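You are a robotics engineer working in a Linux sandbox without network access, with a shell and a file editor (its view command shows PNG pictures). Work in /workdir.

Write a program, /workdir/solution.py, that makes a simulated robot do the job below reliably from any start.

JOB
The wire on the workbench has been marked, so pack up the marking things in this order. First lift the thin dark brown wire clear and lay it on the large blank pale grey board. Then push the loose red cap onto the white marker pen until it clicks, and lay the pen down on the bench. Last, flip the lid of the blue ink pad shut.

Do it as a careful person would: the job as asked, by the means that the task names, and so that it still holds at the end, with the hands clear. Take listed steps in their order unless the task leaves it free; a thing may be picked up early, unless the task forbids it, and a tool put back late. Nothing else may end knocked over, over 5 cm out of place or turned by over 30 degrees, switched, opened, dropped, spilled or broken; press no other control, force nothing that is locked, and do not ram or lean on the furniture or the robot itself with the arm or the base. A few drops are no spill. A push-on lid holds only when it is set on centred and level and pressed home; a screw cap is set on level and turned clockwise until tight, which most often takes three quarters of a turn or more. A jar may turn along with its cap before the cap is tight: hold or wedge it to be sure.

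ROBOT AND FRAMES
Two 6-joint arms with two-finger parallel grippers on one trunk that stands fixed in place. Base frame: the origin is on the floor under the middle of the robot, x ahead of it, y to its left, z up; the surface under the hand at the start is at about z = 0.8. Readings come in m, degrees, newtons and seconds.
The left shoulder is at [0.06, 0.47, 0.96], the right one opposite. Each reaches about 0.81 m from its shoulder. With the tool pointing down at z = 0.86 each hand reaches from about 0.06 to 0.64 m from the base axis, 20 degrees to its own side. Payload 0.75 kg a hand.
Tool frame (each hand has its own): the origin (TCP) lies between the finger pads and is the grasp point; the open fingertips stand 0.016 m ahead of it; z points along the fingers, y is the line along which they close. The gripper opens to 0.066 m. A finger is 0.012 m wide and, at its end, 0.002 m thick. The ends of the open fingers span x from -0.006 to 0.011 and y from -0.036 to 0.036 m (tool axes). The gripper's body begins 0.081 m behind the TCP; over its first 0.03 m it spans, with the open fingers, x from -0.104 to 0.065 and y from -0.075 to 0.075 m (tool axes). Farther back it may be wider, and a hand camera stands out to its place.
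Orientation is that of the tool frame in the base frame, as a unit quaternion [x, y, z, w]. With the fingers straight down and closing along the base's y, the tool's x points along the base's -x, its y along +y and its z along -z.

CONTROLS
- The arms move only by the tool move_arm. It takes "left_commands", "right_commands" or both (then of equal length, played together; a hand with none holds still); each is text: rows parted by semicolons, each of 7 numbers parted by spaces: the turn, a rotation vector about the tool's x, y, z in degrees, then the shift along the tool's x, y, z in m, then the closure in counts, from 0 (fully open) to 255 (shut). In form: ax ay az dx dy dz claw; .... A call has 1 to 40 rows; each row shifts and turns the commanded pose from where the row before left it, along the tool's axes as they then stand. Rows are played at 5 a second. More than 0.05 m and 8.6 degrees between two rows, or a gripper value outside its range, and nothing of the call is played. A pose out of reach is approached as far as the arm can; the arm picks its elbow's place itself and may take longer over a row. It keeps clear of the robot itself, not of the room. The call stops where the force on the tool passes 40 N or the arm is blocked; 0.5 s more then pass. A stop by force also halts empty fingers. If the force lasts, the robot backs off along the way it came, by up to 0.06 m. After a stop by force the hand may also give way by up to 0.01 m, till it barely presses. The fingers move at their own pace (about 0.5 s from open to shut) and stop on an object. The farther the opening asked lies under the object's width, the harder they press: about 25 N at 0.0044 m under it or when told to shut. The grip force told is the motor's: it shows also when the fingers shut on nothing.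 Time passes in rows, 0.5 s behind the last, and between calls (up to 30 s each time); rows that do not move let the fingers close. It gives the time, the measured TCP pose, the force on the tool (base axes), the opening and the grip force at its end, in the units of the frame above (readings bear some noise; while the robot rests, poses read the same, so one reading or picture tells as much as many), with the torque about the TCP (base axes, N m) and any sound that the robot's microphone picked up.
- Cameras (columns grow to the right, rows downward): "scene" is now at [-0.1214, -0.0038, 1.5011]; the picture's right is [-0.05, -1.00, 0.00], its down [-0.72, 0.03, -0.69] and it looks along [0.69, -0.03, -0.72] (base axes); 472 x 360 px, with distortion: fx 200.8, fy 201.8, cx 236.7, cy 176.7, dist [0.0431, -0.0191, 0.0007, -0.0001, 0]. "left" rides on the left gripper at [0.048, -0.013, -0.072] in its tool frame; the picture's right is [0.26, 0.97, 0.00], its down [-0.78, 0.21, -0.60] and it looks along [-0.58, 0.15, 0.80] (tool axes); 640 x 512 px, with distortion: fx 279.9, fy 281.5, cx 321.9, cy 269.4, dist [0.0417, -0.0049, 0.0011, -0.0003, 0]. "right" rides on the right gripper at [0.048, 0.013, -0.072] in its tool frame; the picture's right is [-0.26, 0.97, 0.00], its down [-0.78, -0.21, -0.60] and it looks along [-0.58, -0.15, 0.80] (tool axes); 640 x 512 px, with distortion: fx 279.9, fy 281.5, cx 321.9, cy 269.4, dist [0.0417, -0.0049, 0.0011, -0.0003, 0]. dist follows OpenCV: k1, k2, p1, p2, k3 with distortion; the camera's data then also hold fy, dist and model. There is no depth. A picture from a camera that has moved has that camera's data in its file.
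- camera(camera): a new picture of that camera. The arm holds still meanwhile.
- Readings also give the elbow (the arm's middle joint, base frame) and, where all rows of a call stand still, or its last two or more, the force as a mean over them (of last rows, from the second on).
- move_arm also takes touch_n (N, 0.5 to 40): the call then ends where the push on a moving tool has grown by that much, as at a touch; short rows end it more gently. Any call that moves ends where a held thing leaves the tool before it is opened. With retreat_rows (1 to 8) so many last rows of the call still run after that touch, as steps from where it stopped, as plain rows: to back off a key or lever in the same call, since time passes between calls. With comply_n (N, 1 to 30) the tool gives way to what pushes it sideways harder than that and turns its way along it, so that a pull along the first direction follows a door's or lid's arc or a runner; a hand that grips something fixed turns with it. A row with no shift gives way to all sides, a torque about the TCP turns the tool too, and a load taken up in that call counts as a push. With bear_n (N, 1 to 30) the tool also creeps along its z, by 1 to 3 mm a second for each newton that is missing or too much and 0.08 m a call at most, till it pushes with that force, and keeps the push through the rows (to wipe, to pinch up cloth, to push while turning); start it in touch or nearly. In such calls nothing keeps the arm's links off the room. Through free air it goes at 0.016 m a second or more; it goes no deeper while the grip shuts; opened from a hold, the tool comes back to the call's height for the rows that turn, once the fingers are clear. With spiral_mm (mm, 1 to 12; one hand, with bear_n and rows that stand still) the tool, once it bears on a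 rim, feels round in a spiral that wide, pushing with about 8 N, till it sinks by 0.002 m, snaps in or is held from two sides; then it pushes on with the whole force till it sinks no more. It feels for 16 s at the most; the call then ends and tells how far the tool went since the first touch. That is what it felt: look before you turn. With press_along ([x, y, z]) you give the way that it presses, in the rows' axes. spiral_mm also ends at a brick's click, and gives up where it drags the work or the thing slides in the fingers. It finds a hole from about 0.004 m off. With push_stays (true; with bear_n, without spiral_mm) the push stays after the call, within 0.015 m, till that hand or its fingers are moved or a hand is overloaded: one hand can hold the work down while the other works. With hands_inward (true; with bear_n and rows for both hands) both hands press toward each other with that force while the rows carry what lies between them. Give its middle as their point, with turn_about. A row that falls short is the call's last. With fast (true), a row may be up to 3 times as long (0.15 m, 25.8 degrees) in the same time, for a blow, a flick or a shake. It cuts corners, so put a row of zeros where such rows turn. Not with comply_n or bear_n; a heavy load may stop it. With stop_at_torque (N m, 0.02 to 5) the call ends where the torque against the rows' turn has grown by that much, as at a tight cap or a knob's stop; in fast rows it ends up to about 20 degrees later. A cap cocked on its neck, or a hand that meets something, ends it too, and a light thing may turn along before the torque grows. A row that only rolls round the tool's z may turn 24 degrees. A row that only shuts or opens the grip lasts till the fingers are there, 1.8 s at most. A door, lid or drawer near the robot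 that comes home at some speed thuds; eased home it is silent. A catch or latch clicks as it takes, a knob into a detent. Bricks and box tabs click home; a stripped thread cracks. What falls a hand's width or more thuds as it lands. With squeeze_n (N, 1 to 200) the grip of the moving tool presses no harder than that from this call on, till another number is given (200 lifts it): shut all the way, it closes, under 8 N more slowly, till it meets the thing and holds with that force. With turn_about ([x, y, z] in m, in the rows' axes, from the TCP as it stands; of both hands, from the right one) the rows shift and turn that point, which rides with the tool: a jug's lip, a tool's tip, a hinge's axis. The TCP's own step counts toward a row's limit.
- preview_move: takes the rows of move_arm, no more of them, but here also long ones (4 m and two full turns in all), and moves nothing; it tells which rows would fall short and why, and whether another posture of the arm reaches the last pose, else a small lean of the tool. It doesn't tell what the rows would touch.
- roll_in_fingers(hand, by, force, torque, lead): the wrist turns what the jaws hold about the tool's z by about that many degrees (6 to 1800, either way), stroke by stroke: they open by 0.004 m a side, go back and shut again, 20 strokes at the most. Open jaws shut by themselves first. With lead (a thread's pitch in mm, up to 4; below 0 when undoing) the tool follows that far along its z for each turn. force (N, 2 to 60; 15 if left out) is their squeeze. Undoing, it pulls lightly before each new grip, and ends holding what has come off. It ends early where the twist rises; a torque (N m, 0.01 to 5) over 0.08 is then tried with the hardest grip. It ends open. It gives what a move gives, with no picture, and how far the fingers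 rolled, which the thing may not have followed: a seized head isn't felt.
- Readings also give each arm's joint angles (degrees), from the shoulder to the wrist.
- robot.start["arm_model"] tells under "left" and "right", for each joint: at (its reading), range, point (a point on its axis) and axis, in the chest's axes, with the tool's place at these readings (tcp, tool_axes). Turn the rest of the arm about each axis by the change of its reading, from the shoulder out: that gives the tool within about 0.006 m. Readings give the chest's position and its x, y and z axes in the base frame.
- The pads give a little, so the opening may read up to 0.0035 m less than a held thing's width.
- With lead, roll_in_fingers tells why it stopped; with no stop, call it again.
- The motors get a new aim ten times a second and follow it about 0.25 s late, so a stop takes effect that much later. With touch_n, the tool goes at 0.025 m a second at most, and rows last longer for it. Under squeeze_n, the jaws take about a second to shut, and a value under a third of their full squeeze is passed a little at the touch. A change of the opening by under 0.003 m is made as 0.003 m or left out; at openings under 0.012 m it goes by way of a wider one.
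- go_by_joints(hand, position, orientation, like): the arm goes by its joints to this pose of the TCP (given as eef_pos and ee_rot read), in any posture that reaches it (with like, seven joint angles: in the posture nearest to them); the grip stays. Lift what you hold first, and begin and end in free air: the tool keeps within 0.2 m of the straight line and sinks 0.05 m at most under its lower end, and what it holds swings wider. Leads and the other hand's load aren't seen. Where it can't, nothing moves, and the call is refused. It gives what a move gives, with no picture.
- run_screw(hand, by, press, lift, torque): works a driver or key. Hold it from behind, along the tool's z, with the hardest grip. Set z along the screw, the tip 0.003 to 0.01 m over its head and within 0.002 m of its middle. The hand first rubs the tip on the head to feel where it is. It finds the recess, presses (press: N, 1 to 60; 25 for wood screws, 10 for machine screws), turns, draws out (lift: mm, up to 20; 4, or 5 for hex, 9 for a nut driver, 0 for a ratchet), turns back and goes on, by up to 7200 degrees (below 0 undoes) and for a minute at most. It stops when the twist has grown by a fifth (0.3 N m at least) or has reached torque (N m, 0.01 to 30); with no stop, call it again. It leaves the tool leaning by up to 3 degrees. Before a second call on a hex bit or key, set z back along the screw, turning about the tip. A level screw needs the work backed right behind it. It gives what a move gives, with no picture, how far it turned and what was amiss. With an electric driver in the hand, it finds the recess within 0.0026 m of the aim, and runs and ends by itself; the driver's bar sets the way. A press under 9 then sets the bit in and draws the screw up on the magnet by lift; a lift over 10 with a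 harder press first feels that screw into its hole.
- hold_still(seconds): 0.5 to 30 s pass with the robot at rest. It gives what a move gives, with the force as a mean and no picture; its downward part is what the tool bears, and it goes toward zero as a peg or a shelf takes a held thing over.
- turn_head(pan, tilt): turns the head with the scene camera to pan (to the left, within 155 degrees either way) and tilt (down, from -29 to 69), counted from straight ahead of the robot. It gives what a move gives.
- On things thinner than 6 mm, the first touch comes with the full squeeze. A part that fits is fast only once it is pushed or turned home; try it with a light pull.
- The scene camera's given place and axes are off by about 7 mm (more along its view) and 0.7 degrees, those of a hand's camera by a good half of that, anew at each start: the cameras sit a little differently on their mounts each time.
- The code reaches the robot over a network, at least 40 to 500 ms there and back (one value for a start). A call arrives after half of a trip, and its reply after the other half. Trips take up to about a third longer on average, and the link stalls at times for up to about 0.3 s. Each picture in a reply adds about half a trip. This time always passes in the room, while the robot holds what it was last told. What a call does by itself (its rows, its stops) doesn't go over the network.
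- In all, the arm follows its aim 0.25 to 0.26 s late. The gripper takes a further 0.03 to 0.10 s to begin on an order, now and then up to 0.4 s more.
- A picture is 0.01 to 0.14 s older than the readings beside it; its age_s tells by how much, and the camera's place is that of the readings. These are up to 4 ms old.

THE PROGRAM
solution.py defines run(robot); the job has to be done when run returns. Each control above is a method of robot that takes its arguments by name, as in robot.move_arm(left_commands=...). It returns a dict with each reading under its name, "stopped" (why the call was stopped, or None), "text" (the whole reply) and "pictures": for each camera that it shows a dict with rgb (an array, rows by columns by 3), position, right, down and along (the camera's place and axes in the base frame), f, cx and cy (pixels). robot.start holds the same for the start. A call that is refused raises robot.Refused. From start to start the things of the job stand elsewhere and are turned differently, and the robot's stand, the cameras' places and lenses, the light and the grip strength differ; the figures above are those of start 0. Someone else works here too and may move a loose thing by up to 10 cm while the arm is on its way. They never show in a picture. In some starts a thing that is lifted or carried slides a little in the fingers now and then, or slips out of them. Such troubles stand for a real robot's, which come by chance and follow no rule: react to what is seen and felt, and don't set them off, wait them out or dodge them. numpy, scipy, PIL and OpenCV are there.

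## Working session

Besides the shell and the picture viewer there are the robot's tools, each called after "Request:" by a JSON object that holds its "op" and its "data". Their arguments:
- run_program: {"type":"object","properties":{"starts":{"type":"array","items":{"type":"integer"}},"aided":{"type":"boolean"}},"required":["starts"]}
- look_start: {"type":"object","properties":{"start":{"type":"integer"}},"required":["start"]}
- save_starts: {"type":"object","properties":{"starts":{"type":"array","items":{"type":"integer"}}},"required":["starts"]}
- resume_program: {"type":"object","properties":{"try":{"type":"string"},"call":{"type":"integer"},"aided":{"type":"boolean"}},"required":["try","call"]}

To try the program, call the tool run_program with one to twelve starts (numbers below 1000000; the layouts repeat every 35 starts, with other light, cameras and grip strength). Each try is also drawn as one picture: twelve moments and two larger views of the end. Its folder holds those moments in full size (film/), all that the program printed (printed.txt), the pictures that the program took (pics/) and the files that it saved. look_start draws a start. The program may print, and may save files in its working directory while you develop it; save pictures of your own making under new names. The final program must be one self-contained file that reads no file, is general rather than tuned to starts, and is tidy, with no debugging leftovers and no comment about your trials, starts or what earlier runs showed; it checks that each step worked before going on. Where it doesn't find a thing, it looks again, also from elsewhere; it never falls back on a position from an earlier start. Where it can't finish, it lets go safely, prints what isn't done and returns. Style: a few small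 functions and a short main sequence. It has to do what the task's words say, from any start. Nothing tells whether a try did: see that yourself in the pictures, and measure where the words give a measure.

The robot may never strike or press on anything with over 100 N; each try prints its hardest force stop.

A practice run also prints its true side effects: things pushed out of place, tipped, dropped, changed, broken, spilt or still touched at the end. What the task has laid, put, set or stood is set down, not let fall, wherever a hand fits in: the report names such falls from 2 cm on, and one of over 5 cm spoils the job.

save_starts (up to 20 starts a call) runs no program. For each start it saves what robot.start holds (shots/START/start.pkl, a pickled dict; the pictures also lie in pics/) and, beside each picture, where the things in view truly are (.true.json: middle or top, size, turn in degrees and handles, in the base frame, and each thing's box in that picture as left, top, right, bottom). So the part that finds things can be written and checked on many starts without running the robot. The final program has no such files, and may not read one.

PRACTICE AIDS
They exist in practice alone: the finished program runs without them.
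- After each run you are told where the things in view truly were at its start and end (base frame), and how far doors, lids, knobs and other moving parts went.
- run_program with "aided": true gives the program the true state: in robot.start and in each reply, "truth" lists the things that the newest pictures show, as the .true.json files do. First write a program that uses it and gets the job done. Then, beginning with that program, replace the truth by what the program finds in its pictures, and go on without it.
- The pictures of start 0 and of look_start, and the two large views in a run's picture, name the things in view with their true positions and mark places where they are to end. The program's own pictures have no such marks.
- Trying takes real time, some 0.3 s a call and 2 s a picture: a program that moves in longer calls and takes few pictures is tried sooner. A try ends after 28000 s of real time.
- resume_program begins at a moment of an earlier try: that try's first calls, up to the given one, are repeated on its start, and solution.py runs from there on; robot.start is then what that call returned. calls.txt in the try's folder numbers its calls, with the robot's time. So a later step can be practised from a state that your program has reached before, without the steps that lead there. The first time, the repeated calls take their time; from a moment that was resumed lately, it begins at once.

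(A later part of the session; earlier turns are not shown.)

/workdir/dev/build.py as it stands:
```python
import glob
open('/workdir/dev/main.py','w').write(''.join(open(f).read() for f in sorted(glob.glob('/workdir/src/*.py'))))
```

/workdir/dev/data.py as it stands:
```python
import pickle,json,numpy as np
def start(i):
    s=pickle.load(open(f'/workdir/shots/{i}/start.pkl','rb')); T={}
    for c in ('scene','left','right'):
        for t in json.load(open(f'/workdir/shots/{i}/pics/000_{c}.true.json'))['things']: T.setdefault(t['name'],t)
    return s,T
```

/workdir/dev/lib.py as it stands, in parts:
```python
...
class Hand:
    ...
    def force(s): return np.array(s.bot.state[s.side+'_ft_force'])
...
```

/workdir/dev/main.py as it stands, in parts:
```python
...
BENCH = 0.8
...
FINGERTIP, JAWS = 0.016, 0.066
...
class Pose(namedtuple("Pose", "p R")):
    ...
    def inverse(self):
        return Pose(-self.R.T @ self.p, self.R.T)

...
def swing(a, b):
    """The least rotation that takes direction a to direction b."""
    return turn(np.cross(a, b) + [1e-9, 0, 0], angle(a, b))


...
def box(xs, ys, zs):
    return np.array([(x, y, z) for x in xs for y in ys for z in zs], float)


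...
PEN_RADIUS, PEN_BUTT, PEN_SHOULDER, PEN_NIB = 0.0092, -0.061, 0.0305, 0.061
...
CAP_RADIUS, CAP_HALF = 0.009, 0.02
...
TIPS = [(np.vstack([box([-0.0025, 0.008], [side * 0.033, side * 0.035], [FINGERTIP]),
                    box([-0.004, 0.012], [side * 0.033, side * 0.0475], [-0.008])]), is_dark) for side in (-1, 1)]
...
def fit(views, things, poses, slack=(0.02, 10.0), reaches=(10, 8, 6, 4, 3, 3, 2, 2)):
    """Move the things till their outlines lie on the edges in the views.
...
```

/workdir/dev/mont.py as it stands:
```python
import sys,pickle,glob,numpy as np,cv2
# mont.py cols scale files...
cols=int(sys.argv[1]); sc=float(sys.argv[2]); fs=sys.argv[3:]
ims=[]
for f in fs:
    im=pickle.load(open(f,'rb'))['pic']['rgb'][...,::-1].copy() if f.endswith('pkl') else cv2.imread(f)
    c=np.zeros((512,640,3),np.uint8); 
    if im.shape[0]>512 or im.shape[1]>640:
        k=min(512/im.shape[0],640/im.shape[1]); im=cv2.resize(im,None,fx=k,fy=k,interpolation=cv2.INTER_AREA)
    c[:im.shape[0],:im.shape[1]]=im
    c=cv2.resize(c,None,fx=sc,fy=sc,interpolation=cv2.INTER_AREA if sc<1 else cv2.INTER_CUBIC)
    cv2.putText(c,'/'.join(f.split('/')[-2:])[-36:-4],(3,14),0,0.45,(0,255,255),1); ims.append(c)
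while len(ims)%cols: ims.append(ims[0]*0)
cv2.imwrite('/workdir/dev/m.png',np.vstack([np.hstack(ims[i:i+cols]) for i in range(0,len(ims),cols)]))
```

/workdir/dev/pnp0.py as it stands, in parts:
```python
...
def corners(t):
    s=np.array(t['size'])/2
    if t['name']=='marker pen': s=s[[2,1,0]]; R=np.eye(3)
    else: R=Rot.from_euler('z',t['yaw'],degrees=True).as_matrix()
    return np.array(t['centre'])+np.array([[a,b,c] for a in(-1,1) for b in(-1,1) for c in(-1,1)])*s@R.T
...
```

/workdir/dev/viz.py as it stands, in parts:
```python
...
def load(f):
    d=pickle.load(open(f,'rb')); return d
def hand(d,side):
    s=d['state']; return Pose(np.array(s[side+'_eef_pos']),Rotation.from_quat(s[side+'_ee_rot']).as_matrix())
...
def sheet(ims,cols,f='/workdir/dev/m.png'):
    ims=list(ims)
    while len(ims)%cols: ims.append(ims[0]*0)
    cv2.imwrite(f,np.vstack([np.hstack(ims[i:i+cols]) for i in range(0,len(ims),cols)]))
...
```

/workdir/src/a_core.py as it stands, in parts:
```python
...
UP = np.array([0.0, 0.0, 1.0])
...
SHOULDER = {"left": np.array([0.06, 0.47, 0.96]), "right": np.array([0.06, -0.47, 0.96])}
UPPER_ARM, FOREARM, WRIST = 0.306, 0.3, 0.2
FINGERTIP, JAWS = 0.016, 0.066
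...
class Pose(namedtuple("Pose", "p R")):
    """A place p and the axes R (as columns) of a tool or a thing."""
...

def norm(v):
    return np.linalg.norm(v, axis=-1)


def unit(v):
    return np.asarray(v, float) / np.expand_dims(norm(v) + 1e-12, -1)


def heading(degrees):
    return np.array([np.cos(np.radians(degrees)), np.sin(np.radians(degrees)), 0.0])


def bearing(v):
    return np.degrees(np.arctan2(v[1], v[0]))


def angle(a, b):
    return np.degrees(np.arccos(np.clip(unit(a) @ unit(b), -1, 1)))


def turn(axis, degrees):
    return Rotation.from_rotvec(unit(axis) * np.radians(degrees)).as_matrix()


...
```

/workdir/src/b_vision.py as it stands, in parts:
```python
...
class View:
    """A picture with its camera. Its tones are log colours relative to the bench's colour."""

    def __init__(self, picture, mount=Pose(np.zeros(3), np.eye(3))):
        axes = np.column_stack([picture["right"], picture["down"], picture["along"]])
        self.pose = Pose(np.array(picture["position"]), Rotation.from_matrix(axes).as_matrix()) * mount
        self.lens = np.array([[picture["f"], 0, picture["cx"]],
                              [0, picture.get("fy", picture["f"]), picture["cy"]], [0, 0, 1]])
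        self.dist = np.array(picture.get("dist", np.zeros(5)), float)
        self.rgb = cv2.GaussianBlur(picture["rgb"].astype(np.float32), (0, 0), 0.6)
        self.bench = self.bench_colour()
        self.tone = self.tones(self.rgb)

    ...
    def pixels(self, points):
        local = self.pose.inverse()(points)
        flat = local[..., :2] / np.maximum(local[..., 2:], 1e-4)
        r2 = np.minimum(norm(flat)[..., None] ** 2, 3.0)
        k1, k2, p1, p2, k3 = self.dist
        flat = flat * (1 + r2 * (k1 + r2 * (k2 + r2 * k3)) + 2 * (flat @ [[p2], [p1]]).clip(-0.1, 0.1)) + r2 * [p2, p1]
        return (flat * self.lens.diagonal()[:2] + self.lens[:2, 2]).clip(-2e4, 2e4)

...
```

View /workdir/dev/m.png

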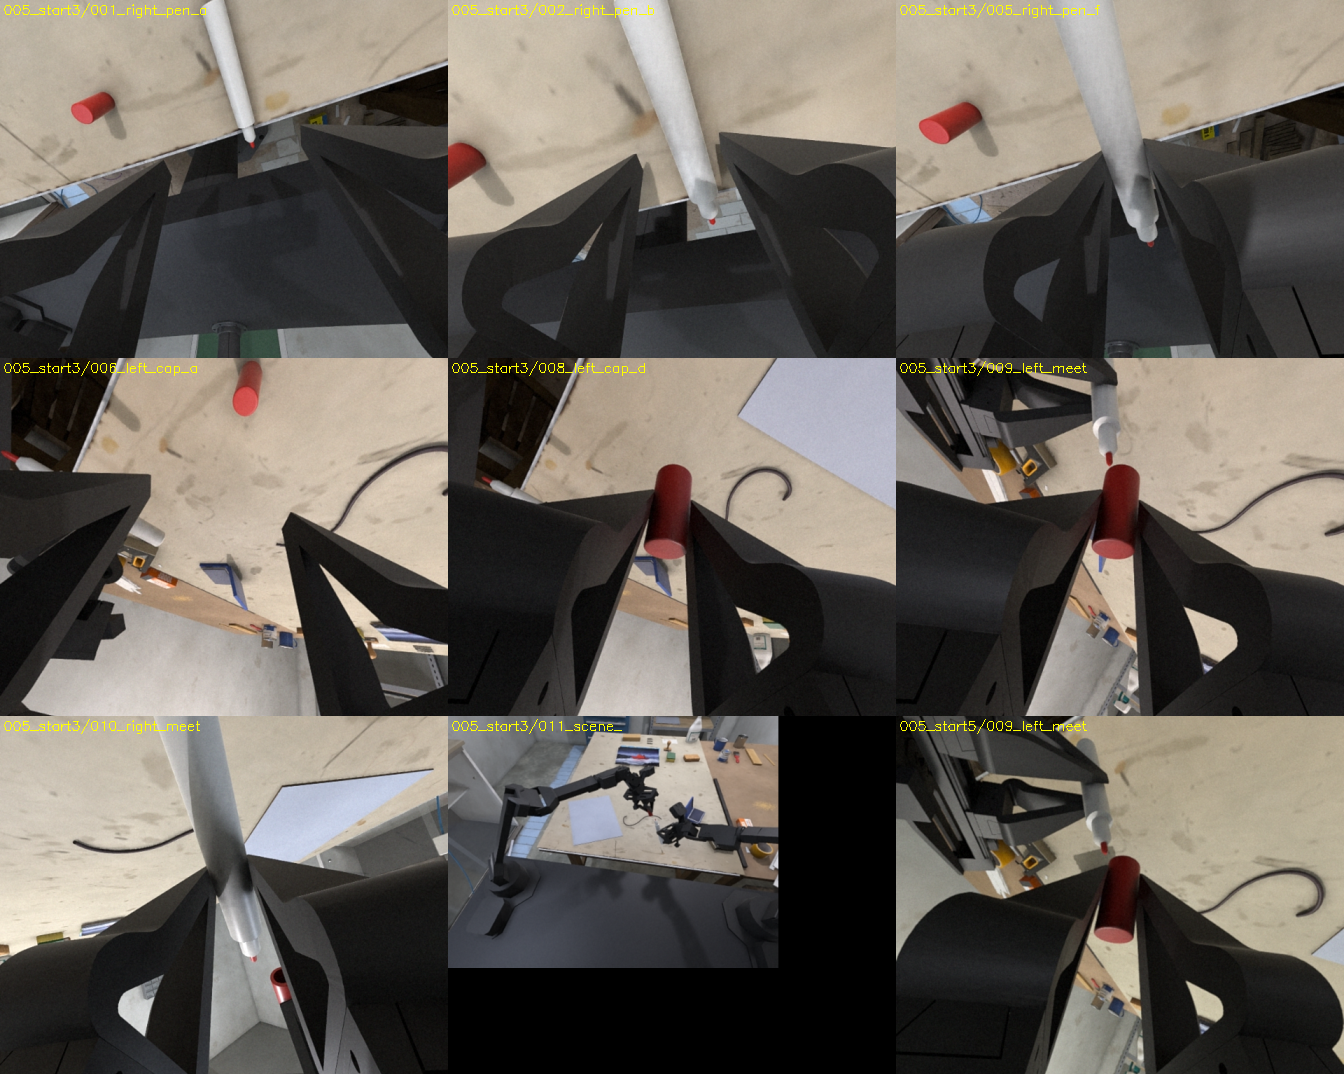

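```bash
cd /workdir/dev; python3 -c "
from data import *
s,T=start(0)
print(s.keys())
m=s['arm_model']
for side in ('left',):
  print(m[side] if not isinstance(m[side],dict) else '')
  for k,v in m[side].items():
    if isinstance(v,list) and isinstance(v[0],dict):
      for j in v: print(j)
    else: print(k,v)
print([j['range'] for j in m['right']['joints']])
print(s['text'])
"; cat ../runs/006_start1/printed.txt | cut -c1-200 | head -40
```

```text
dict_keys(['stopped', 'text', 't', 'left_eef_pos', 'left_ee_rot', 'left_ft_force', 'left_torque', 'left_opening', 'left_grip_force', 'left_joint angles', 'left_elbow', 'right_eef_pos', 'right_ee_rot', 'right_ft_force', 'right_torque', 'right_opening', 'right_grip_force', 'right_joint angles', 'right_elbow', 'chest position', 'chest axes', 'head pan, tilt', 'pictures', 'arm_model'])

at [61.73, 27.03, 0.01, 48.98, 0.03, 104.78, 61.69]
range [[-175.0, 175.0], [-104.0, 70.0], [0.0, 0.0], [2.0, 178.0], [-175.0, 175.0], [-105.0, 126.0], [-175.0, 175.0]]
point [[0.06, 0.47, -0.048], [0.06, 0.47, 0.0], [0.06, 0.47, 0.0], [0.1497, 0.3032, 0.2402], [0.2416, 0.1323, 0.2885], [0.2876, 0.0468, 0.3126], [0.2868, 0.0481, 0.2079]]
axis [[0.0, 0.0, -1.0], [0.8807, 0.4736, 0.0], [0.0, 0.0, 0.0], [0.8807, 0.4736, 0.0], [-0.4596, 0.8546, -0.2416], [0.8808, 0.4735, -0.0005], [0.0071, -0.0121, 0.9999]]
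slides [False, False, False, False, False, False, False]
tcp [0.2862, 0.0492, 0.1129]
tool_axes [[-1.0, 0.0001, 0.0063], [0.0002, 0.9999, 0.0121], [-0.0063, 0.0121, -0.9999]]
   >> heard: thudTraceback (most recent call last):
  File "<string>", line 12, in <module>
    print([j['range'] for j in m['right']['joints']])
                               ~~~~~~~~~~^^^^^^^^^^
KeyError: 'joints'
```

```bash
cd /workdir; python3 dev/mont.py 2 1 runs/006_start1/001_scene_over.pkl runs/006_start9/001_scene_over.pkl runs/006_start1/01[04]*.pkl; python3 - <<'E'
import cv2
im=cv2.imread('/workdir/runs/005_start3/film.png'); print(im.shape)
E
ls runs/005_start3/film
```

```text
(1000, 1280, 3)
00_0s.png
01_5s.png
02_5s.png
03_12s.png
04_17s.png
05_17s.png
06_24s.png
07_24s.png
08_29s.png
09_33s.png
10_33s.png
11_33s.png
```

View /workdir/runs/005_start3/film.png

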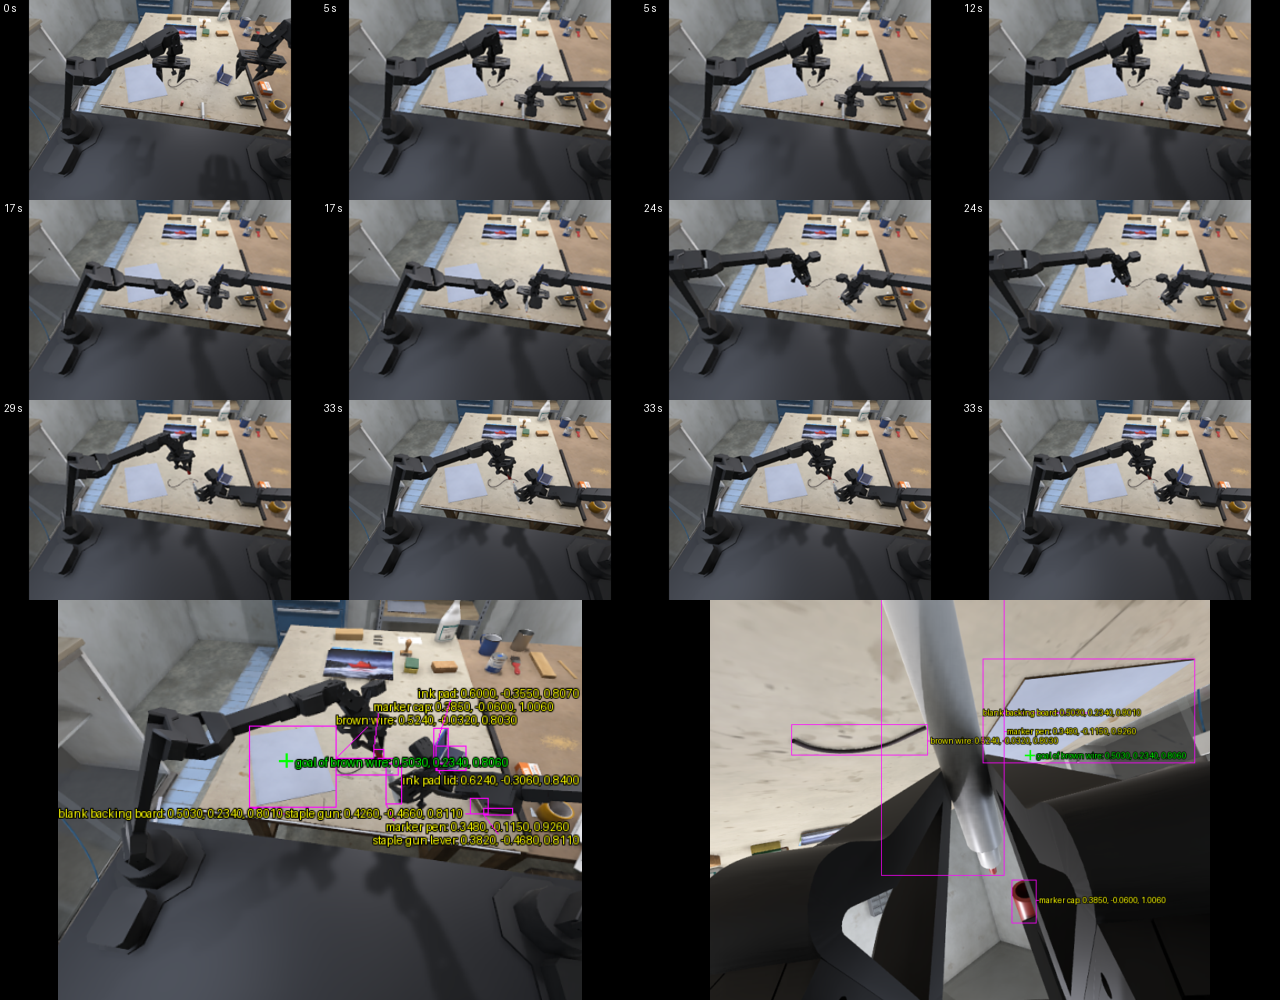

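```bash
cd /workdir/dev; cat > t_fing2.py <<'E'
from viz import *
def fingers(w,a,b,zb):
    return [np.vstack([box([-0.0025,0.008],[s*w/2,s*(w/2+.002)],[FINGERTIP]), box([a,b],[s*w/2,s*(w/2+.04)],[zb])]) for s in (-1,1)]
ims=[]
for st in ('005_start3','005_start5'):
  for side,cal,f in (('right','001_right_pen_a','010_right_meet'),('left','006_left_cap_a','009_left_meet')):
    d=load(f'../runs/{st}/{cal}.pkl'); v=View(d['pic']); h=hand(d,side)
    (p,),sh=fit([v],[TIPS],[h],(0.004,0.4),(24,20,12,6,3,2))
    # camera pose in tool frame
    cam=p.inverse()*v.pose; nominal=h.inverse()*v.pose; mount=nominal.inverse()*cam
    print(st,side,sh,mount.p)
    d=load(f'../runs/{st}/{f}.pkl'); v=View(d['pic'],mount); h=hand(d,side); w=d['state'][side+'_opening']+.001
    im=(255*(d['pic']['rgb'][...,::-1]/255.)**.6).astype(np.uint8).copy()
    for part in fingers(w,-.012,.02,-.05):
        hull=cv2.convexHull(np.int32(v.pixels(h(part)))); cv2.polylines(im,[hull],True,(0,255,0),1)
    ims.append(im)
sheet(ims,2)
E
python3 t_fing2.py
```

```text
005_start3 right [[0.3067]] [-0.0033  0.0024  0.0038]
005_start3 left [[0.5107]] [0.0026 0.0053 0.0067]
005_start5 right [[0.1284]] [-0.0012  0.0011  0.0001]
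005_start5 left [[0.5652]] [ 0.0012 -0.0017 -0.0015]
```

View /workdir/dev/m.png

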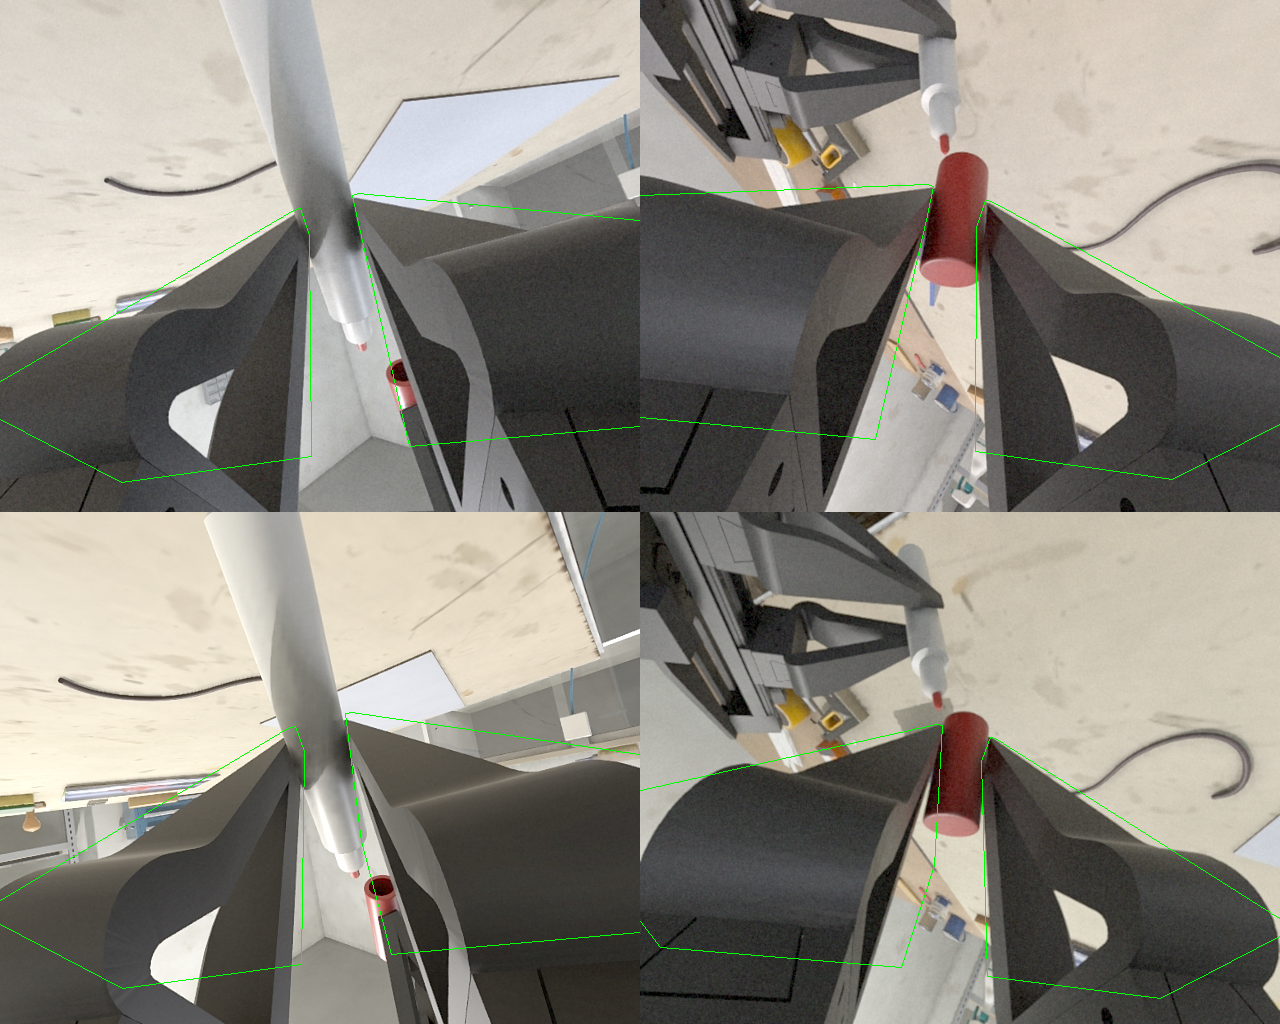

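```bash
cd /workdir; cat > src/d_hand.py <<'E'


# ---------------------------------------------------------------- the arms

def joints(side, pose):
    """The arm's joint angles for a tool pose, and how far its wrist is from the shoulder."""
    wrist = pose.p - WRIST * pose.z - SHOULDER[side]
    reach, yaw = norm(wrist), bearing(wrist)
    across = heading(yaw + 90)
    bend = np.arccos(min((UPPER_ARM ** 2 + reach ** 2 - FOREARM ** 2) / (2 * UPPER_ARM * reach), 1))
    upper = np.cos(bend) * unit(wrist) + np.sin(bend) * np.cross(unit(wrist), across)
    forearm = unit(wrist - UPPER_ARM * upper)
    hinge = unit(np.cross(forearm, pose.z))
    shoulder = twist(UP, upper, across) - 11.3
    return [-yaw, shoulder, 0.0, twist(UP, forearm, across) - shoulder, twist(across, hinge, forearm),
            angle(forearm, pose.z), twist(hinge, pose.R[:, 1], pose.z)], reach


def strain(side, pose):
    """How near the arm comes to its limits: 0 at ease, about 1 at a limit."""
    (_, shoulder, _, _, roll, pitch, spin), reach = joints(side, pose)
    over = [(reach - 0.56) / 0.035, (0.24 - reach) / 0.06, (shoulder - 58) / 10, (abs(roll) - 90) / 40,
            (35 - pitch) / 20, (pitch - 112) / 12, (abs(spin) - 155) / 17]
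    return np.sum(np.maximum(over, 0) ** 2)


def hull(opening):
    """The gripper as boxes in the tool frame: their least and greatest corners."""
    half = opening / 2
    return np.array([[(-0.006, -half - 0.01, -0.004), (0.012, half + 0.01, FINGERTIP)],
                     [(-0.012, -half - 0.028, -0.04), (0.02, half + 0.028, -0.004)],
                     [(-0.025, -half - 0.045, -0.081), (0.03, half + 0.045, -0.04)],
                     [(-0.104, -0.04, -0.14), (0.07, 0.04, -0.075)],
                     [(-0.035, -0.075, -0.14), (0.04, 0.075, -0.081)]])


def skin(opening):
    return np.vstack([box(*np.linspace(low, high, 3).T) for low, high in hull(opening)])


def clearance(pose, opening, points):
    """How far the points stay from the gripper in that pose."""
    local = pose.inverse()(points)[:, None]
    low, high = hull(opening).transpose(1, 0, 2)
    beyond = np.maximum(low - local, local - high)
    return np.min(norm(np.maximum(beyond, 0)) + np.minimum(beyond.max(-1), 0), initial=1.0)


class Hand:
    """One arm with its gripper and its camera."""

    def __init__(self, rig, side):
        self.rig, self.side, self.claw, self.mount = rig, side, 0, IDENTITY

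    @property
    def pose(self):
        state = self.rig.state
        return Pose(np.array(state[self.side + "_eef_pos"]), Rotation.from_quat(state[self.side + "_ee_rot"]).as_matrix())

    @property
    def opening(self):
        return self.rig.state[self.side + "_opening"]

    def play(self, steps, **options):
        """Play rows, each a turn and a shift in the tool's axes. Tells whether all of them ran."""
        for first in range(0, len(steps), 40):
            rows = [" ".join(f"{x:.5f}" for x in step) + f" {self.claw}" for step in steps[first:first + 40]]
            if self.rig.call("move_arm", **{self.side + "_commands": "; ".join(rows)}, **options)["stopped"]:
                return False
        return True

    def follow(self, way, pace=0.025, **options):
        """Go in straight lines through these poses, by at most pace metres a row."""
        here, steps = self.pose, []
        for there in way:
            spin = Rotation.from_matrix(here.R.T @ there.R).as_rotvec()
            count = int(max(norm(there.p - here.p) / pace, np.degrees(norm(spin)) / 7)) + 1
            for left in range(count, 0, -1):
                shift = here.inverse()(there.p) / left
                steps.append(np.r_[np.degrees(spin) / count, shift])
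                here = here * Pose(shift, Rotation.from_rotvec(spin / count).as_matrix())
        return self.play(steps, **options)

    def go(self, pose, pace=0.025, tries=1, within=0.0015):
        """Go to the pose; further tries make up for what the soft joints leave undone."""
        for _ in range(tries):
            if not self.follow([pose], pace):
                return False
            if norm(self.pose.p - pose.p) < within:
                break
        return True

    def travel(self, pose):
        """Go to a pose that may lie far off, through free air."""
        try:
            self.rig.call("go_by_joints", hand=self.side, position=pose.p.tolist(),
                          orientation=Rotation.from_matrix(pose.R).as_quat().tolist(),
                          like=[float(a) for a in joints(self.side, pose)[0]])
        except self.rig.robot.Refused:
            self.go(pose)

    def press(self, direction, force, rows=6):
        """Creep along the direction till the tool pushes with that force."""
        return self.play(np.zeros((rows, 6)), bear_n=force, press_along=(self.pose.R.T @ direction).tolist())

    def grip(self, opening):
        self.claw = int(round(255 * (1 - np.clip(opening / JAWS, 0, 1))))
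        self.play(np.zeros((1, 6)))

    def look(self):
        return View(self.rig.picture(self.side), self.mount)


class Rig:
    """The robot, with its latest readings."""

    def __init__(self, robot):
        self.robot, self.state, self.heard = robot, dict(robot.start), ""
        self.left, self.right = Hand(self, "left"), Hand(self, "right")

    def call(self, control, **arguments):
        reply = getattr(self.robot, control)(**arguments)
        self.state.update(reply)
        self.heard += "".join(line for line in reply["text"].splitlines() if "heard" in line)
        return reply

    def picture(self, camera):
        return self.call("camera", camera=camera)["pictures"][camera]
E
python3 - <<'E'
p='/workdir/src/a_core.py'; s=open(p).read()
s=s.replace('''def norm(v):''','''IDENTITY = Pose(np.zeros(3), np.eye(3))


def norm(v):''')
s=s.replace('''def turn(axis, degrees):''','''def twist(a, b, axis):
    """The angle from a to b round the axis."""
    return np.degrees(np.arctan2(np.cross(a, b) @ axis, a @ b - (a @ axis) * (b @ axis)))


def turn(axis, degrees):''')
open(p,'w').write(s)
p='/workdir/src/b_vision.py'; s=open(p).read()
s=s.replace("mount=Pose(np.zeros(3), np.eye(3))","mount=IDENTITY"); open(p,'w').write(s)
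E
python3 dev/build.py; cd dev; python3 - <<'E'
from viz import *; import glob,time
for f in sorted(glob.glob('../runs/005_start3/*.pkl'))[::2]:
    d=load(f)
    for s in ('left','right'):
        j,r=joints(s,hand(d,s)); print(s,np.round(j,1),np.array(d['state'][s+'_joint angles']))
t=time.time()
for i in range(1000): strain('left',hand(d,'left'))
print(time.time()-t)
E
```

```text
left [ 62.3  30.4   0.   44.1  -0.1 106.4 -62.3] [ 62.3  30.5   0.   44.    0.1 106.4  62.2]
right [ -50.4    7.4    0.   104.4    0.1   68.6 -129.1] [  50.4    7.5    0.   104.4    0.    68.6 -129.1]
left [ 62.3  30.4   0.   44.1  -0.1 106.4 -62.3] [ 62.3  30.5   0.   44.    0.1 106.3  62.2]
right [ -50.3   19.8    0.   113.4   -0.1   46.6 -130. ] [  50.3   20.     0.   113.3   -0.2   46.5 -130. ]
left [ 62.3  30.4   0.   44.1  -0.1 106.3 -62.3] [ 62.3  30.5   0.   44.    0.1 106.3  62.2]
right [ -50.4   11.6    0.   106.8   -0.1   63.9 -130. ] [  50.4   11.7    0.   106.7   -0.1   63.9 -130.1]
left [62.7 39.4  0.  78.8  0.3 36.7 -0.5] [62.6 39.6  0.  78.7 -0.2 36.7  0.5]
right [ -50.3   11.4    0.   106.5   -0.1   64.2 -130. ] [  50.4   11.5    0.   106.4   -0.2   64.1 -130.1]
left [ 52.9  34.8   0.   54.2 -18.7  62.  -13.8] [52.9 34.9  0.  54.1 18.7 62.  13.7]
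right [-51.9   3.2   0.  127.1 -34.7   2.5  36.2] [ 51.9   3.3   0.  127.  -33.5   2.6  35. ]
left [ 52.9  34.8   0.   54.2 -18.7  62.  -13.8] [52.9 34.9  0.  54.1 18.7 62.  13.7]
right [-51.9   3.2   0.  127.1 -34.7   2.5  36.2] [ 51.9   3.3   0.  127.  -33.5   2.6  35. ]
0.1858201026916504
```

```bash
cd /workdir; python3 - <<'E'
p='/workdir/src/d_hand.py'; s=open(p).read()
s=s.replace('''    return [-yaw, shoulder, 0.0, twist(UP, forearm, across) - shoulder, twist(across, hinge, forearm),
            angle(forearm, pose.z), twist(hinge, pose.R[:, 1], pose.z)], reach''','''    sign = 1 if side == "right" else -1
    return [sign * yaw, shoulder, 0.0, twist(UP, forearm, across) - shoulder, sign * twist(across, hinge, forearm),
            angle(forearm, pose.z), sign * twist(hinge, pose.R[:, 1], pose.z)], reach''')
open(p,'w').write(s)
E
cat > src/f_cap.py <<'E'


# ---------------------------------------------------------------- the cap and the pen

SEATED = Pose((PEN_SHOULDER + CAP_HALF) * UP, np.eye(3))


def cramp(gap, least):
    return np.maximum(1 - gap / least, 0) ** 2


def plan_meeting(pen_held, cap_held, obstacles):
    """Easy, low poses of the right and the left tool at which the cap sits on the pen."""
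    def costs(side, seat, held):
        for roll in range(0, 360, 20):
            tool = seat * Pose(np.zeros(3), turn(UP, roll)) * held.inverse()
            cost = strain(side, tool) + joints(side, tool)[1]
            if cost < 1.5:
                cost += cramp(tool(skin(0.018))[:, 2].min() - BENCH, 0.03) + cramp(clearance(tool, 0.018, obstacles), 0.03)
                yield cost, tool

    options = []
    for x, y, z in box([0.36, 0.42], [-0.06, 0.0, 0.06], [0.9, 0.95]):
        for axis in [turn(heading(d + 90), tilt) @ UP for d in range(0, 360, 30) for tilt in (30, 55, 85)]:
            pen = Pose(np.array([x, y, z]), swing(UP, axis))
            rights = sorted(costs("right", pen, pen_held), key=lambda option: option[0])[:2]
            lefts = list(costs("left", pen * SEATED, cap_held)) if rights else []
            options += [(a + b + 0.5 * (right.R[:, 1] @ left.R[:, 1]) ** 2 + 2 * z - x, right, left)
                        for a, right in rights for b, left in lefts]
    options.sort(key=lambda option: option[0])
    return options
E
python3 dev/build.py; cd dev; python3 - <<'E'
from viz import *; import time
def held(axis,off): 
    axis=unit(axis); return Pose(np.array([.003,0,0])+off*axis,swing(UP,axis))
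pen=held([-1,0,0],0)
s,c=np.sin(np.radians(25)),np.cos(np.radians(25))
for name,cap in (('stand25',held([-s,0,-c],-.01)),('stand45',held([-1,0,-1],-.008)),('lie -x',held([1,0,0],-.005)),('lie +x',held([-1,0,0],-.005)),('lie -x 25',held([c,0,-s],-.005)),('lie +x 25',held([-c,0,-s],-.005))):
    t=time.time(); o=plan_meeting(pen,cap,np.zeros((0,3))); print(name,len(o),time.time()-t)
    n=0
    for k,(cost,r,l) in enumerate(o):
        g=min(clearance(r,.018,l(skin(.018))),clearance(l,.018,r(skin(.018))))
        if g>0.01 or k<2:
            print('  %d %.2f gap %.3f'%(k,cost,g),r.p,(r*pen).z.round(2),np.round(joints('right',r)[0]),np.round(joints('left',l)[0]),'%.2f %.2f'%(joints('right',r)[1],joints('left',l)[1]),'yy %.2f'%(r.R[:,1]@l.R[:,1])); n+=g>.01
        if n>3: break
E
```

```text
stand25 4869 6.437857151031494
  0 2.31 gap 0.013 [ 0.36   -0.057   0.9003] [0.   1.   0.09] [ 75.  32.   0. 103. -87.  64.  47.] [ 43.  29.   0. 100.  87.  43.  74.] 0.42 0.43 yy 0.17
  1 2.32 gap 0.013 [ 0.42   -0.057   0.9003] [0.   1.   0.09] [ 67.  35.   0.  98. -91.  59.  44.] [38. 36.  0. 87. 78. 48. 82.] 0.44 0.48 yy 0.17
  2 2.32 gap 0.020 [0.4187 0.0607 0.9026] [-0.43  0.25  0.87] [  42.   46.    0.   77.   92.   50. -141.] [ 63.  16.   0. 105. -68.  40. 115.] 0.51 0.41 yy -0.17
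  3 2.32 gap 0.020 [ 0.357  -0.      0.9003] [-1.   -0.    0.09] [ 44.  29.   0. 101.  89.  41. 157.] [ 81.  30.   0. 103. -89.  56.  -8.] 0.43 0.42 yy -0.17
stand45 4478 6.362091779708862
  0 2.29 gap 0.022 [0.3585 0.0626 0.9003] [-0.5   0.86  0.09] [ 71.  35.   0.  91. -89.  32.  26.] [ 35.  14.   0. 121.  79.  45. 114.] 0.47 0.35 yy -0.17
  1 2.30 gap 0.022 [0.3592 0.0613 0.9026] [-0.25  0.43  0.87] [  48.   37.    0.   86.   84.   42. -121.] [ 71.  13.   0. 119. -92.  47. 153.] 0.48 0.36 yy -0.17
  2 2.30 gap 0.022 [ 0.357  -0.06    0.9003] [-1.   -0.    0.09] [ 38.  23.   0. 111.  90.  45. 151.] [ 76.  30.   0.  93. -72.  34. -30.] 0.39 0.46 yy -0.17
  3 2.31 gap 0.022 [0.3592 0.0013 0.9026] [-0.25  0.43  0.87] [  43.   31.    0.   99.   87.   46. -130.] [ 74.  21.   0. 105. -86.  49. 145.] 0.44 0.41 yy -0.17
lie -x 3729 5.9481728076934814
  0 2.33 gap -0.007 [0.4207 0.0013 0.9026] [0.25 0.43 0.87] [  41.   33.    0.   95.   93.   36. -105.] [ 68.  36.   0.  89. -92.  61. -31.] 0.45 0.47 yy -0.17
  1 2.33 gap -0.001 [ 0.357  -0.06    0.9003] [-1.   -0.    0.09] [ 38.  23.   0. 111.  90.  45. 151.] [57. 31.  0. 84. 40. 39. 32.] 0.39 0.49 yy 0.17
  64 2.41 gap 0.015 [ 0.357  -0.06    0.9003] [-1.   -0.    0.09] [ 38.  23.   0. 111.  90.  45. 151.] [ 54.  30.   0.  98.  93.  33. -19.] 0.39 0.44 yy 0.50
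  98 2.44 gap 0.015 [ 0.357  -0.      0.9003] [-1.   -0.    0.09] [ 44.  29.   0. 101.  89.  41. 157.] [ 49.  24.   0. 110.  97.  37. -28.] 0.43 0.39 yy 0.50
  127 2.45 gap 0.015 [ 0.417  -0.06    0.9003] [-1.   -0.    0.09] [ 33.  30.   0.  99.  81.  49. 158.] [ 48.  36.   0.  87.  82.  38. -11.] 0.44 0.48 yy 0.50
  139 2.46 gap 0.015 [ 0.363  -0.      0.9003] [ 1.   -0.    0.09] [ 45.  28.   0. 104.  95.  36. -36.] [ 41.  32.   0.  94.  85.  39. 152.] 0.42 0.46 yy 0.50
lie +x 3461 5.737261533737183
  0 2.33 gap -0.007 [0.4207 0.0013 0.9026] [0.25 0.43 0.87] [  41.   33.    0.   95.   93.   36. -105.] [ 67.  35.   0.  89. -92.  60. 148.] 0.45 0.47 yy 0.17
  1 2.33 gap 0.000 [ 0.357  -0.06    0.9003] [-1.   -0.    0.09] [ 38.  23.   0. 111.  90.  45. 151.] [  58.   31.    0.   85.   40.   38. -147.] 0.39 0.49 yy -0.17
  88 2.44 gap 0.014 [ 0.357  -0.      0.9003] [-1.   -0.    0.09] [ 44.  29.   0. 101.  89.  41. 157.] [ 50.  23.   0. 111.  98.  37. 151.] 0.43 0.39 yy -0.50
  121 2.46 gap 0.014 [ 0.363  -0.      0.9003] [ 1.   -0.    0.09] [ 45.  28.   0. 104.  95.  36. -36.] [ 40.  33.   0.  92.  84.  39. -26.] 0.42 0.46 yy -0.50
  128 2.47 gap 0.014 [ 0.363  -0.06    0.9003] [ 1.   -0.    0.09] [ 39.  22.   0. 114.  96.  41. -43.] [ 46.  40.   0.  80.  79.  36. -16.] 0.38 0.50 yy -0.50
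  145 2.48 gap 0.014 [ 0.423  -0.      0.9003] [ 1.   -0.    0.09] [ 40.  34.   0.  91.  84.  40. -27.] [ 36.  41.   0.  77.  75.  44. -17.] 0.46 0.51 yy -0.50
lie -x 25 4434 5.836201190948486
  0 2.32 gap 0.012 [0.4207 0.0013 0.9026] [0.25 0.43 0.87] [  41.   33.    0.   95.   93.   36. -105.] [ 61.  27.   0.  90. -65.  39. -58.] 0.45 0.47 yy -0.17
  1 2.32 gap 0.012 [0.3574 0.0015 0.9003] [-0.86  0.5   0.09] [  55.   27.    0.   89.   12.   35. -101.] [ 48.  20.   0. 111.  79.  34. -32.] 0.47 0.39 yy -0.17
  2 2.33 gap 0.012 [0.3574 0.0615 0.9003] [-0.86  0.5   0.09] [ 59.  36.   0.  73.   7.  42. -93.] [ 41.  14.   0. 120.  81.  38. -40.] 0.52 0.35 yy -0.17
  3 2.33 gap 0.016 [0.36   0.0015 0.9026] [0.   0.5  0.87] [  42.   32.    0.   95.   80.   50. -110.] [ 74.  25.   0. 103. -90.  54. -25.] 0.45 0.42 yy 0.17
lie +x 25 4191 5.832738637924194
  0 2.32 gap 0.012 [0.3574 0.0015 0.9003] [-0.86  0.5   0.09] [  55.   27.    0.   89.   12.   35. -101.] [ 48.  19.   0. 112.  80.  34. 147.] 0.47 0.39 yy 0.17
  1 2.32 gap 0.012 [0.4207 0.0013 0.9026] [0.25 0.43 0.87] [  41.   33.    0.   95.   93.   36. -105.] [ 61.  26.   0.  90. -64.  38. 120.] 0.45 0.47 yy 0.17
  2 2.32 gap 0.012 [0.3574 0.0615 0.9003] [-0.86  0.5   0.09] [ 59.  36.   0.  73.   7.  42. -93.] [ 41.  13.   0. 122.  82.  38. 139.] 0.52 0.35 yy 0.17
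  3 2.33 gap 0.015 [0.36   0.0015 0.9026] [0.   0.5  0.87] [  42.   32.    0.   95.   80.   50. -110.] [ 73.  25.   0. 103. -90.  54. 154.] 0.45 0.42 yy -0.17
```

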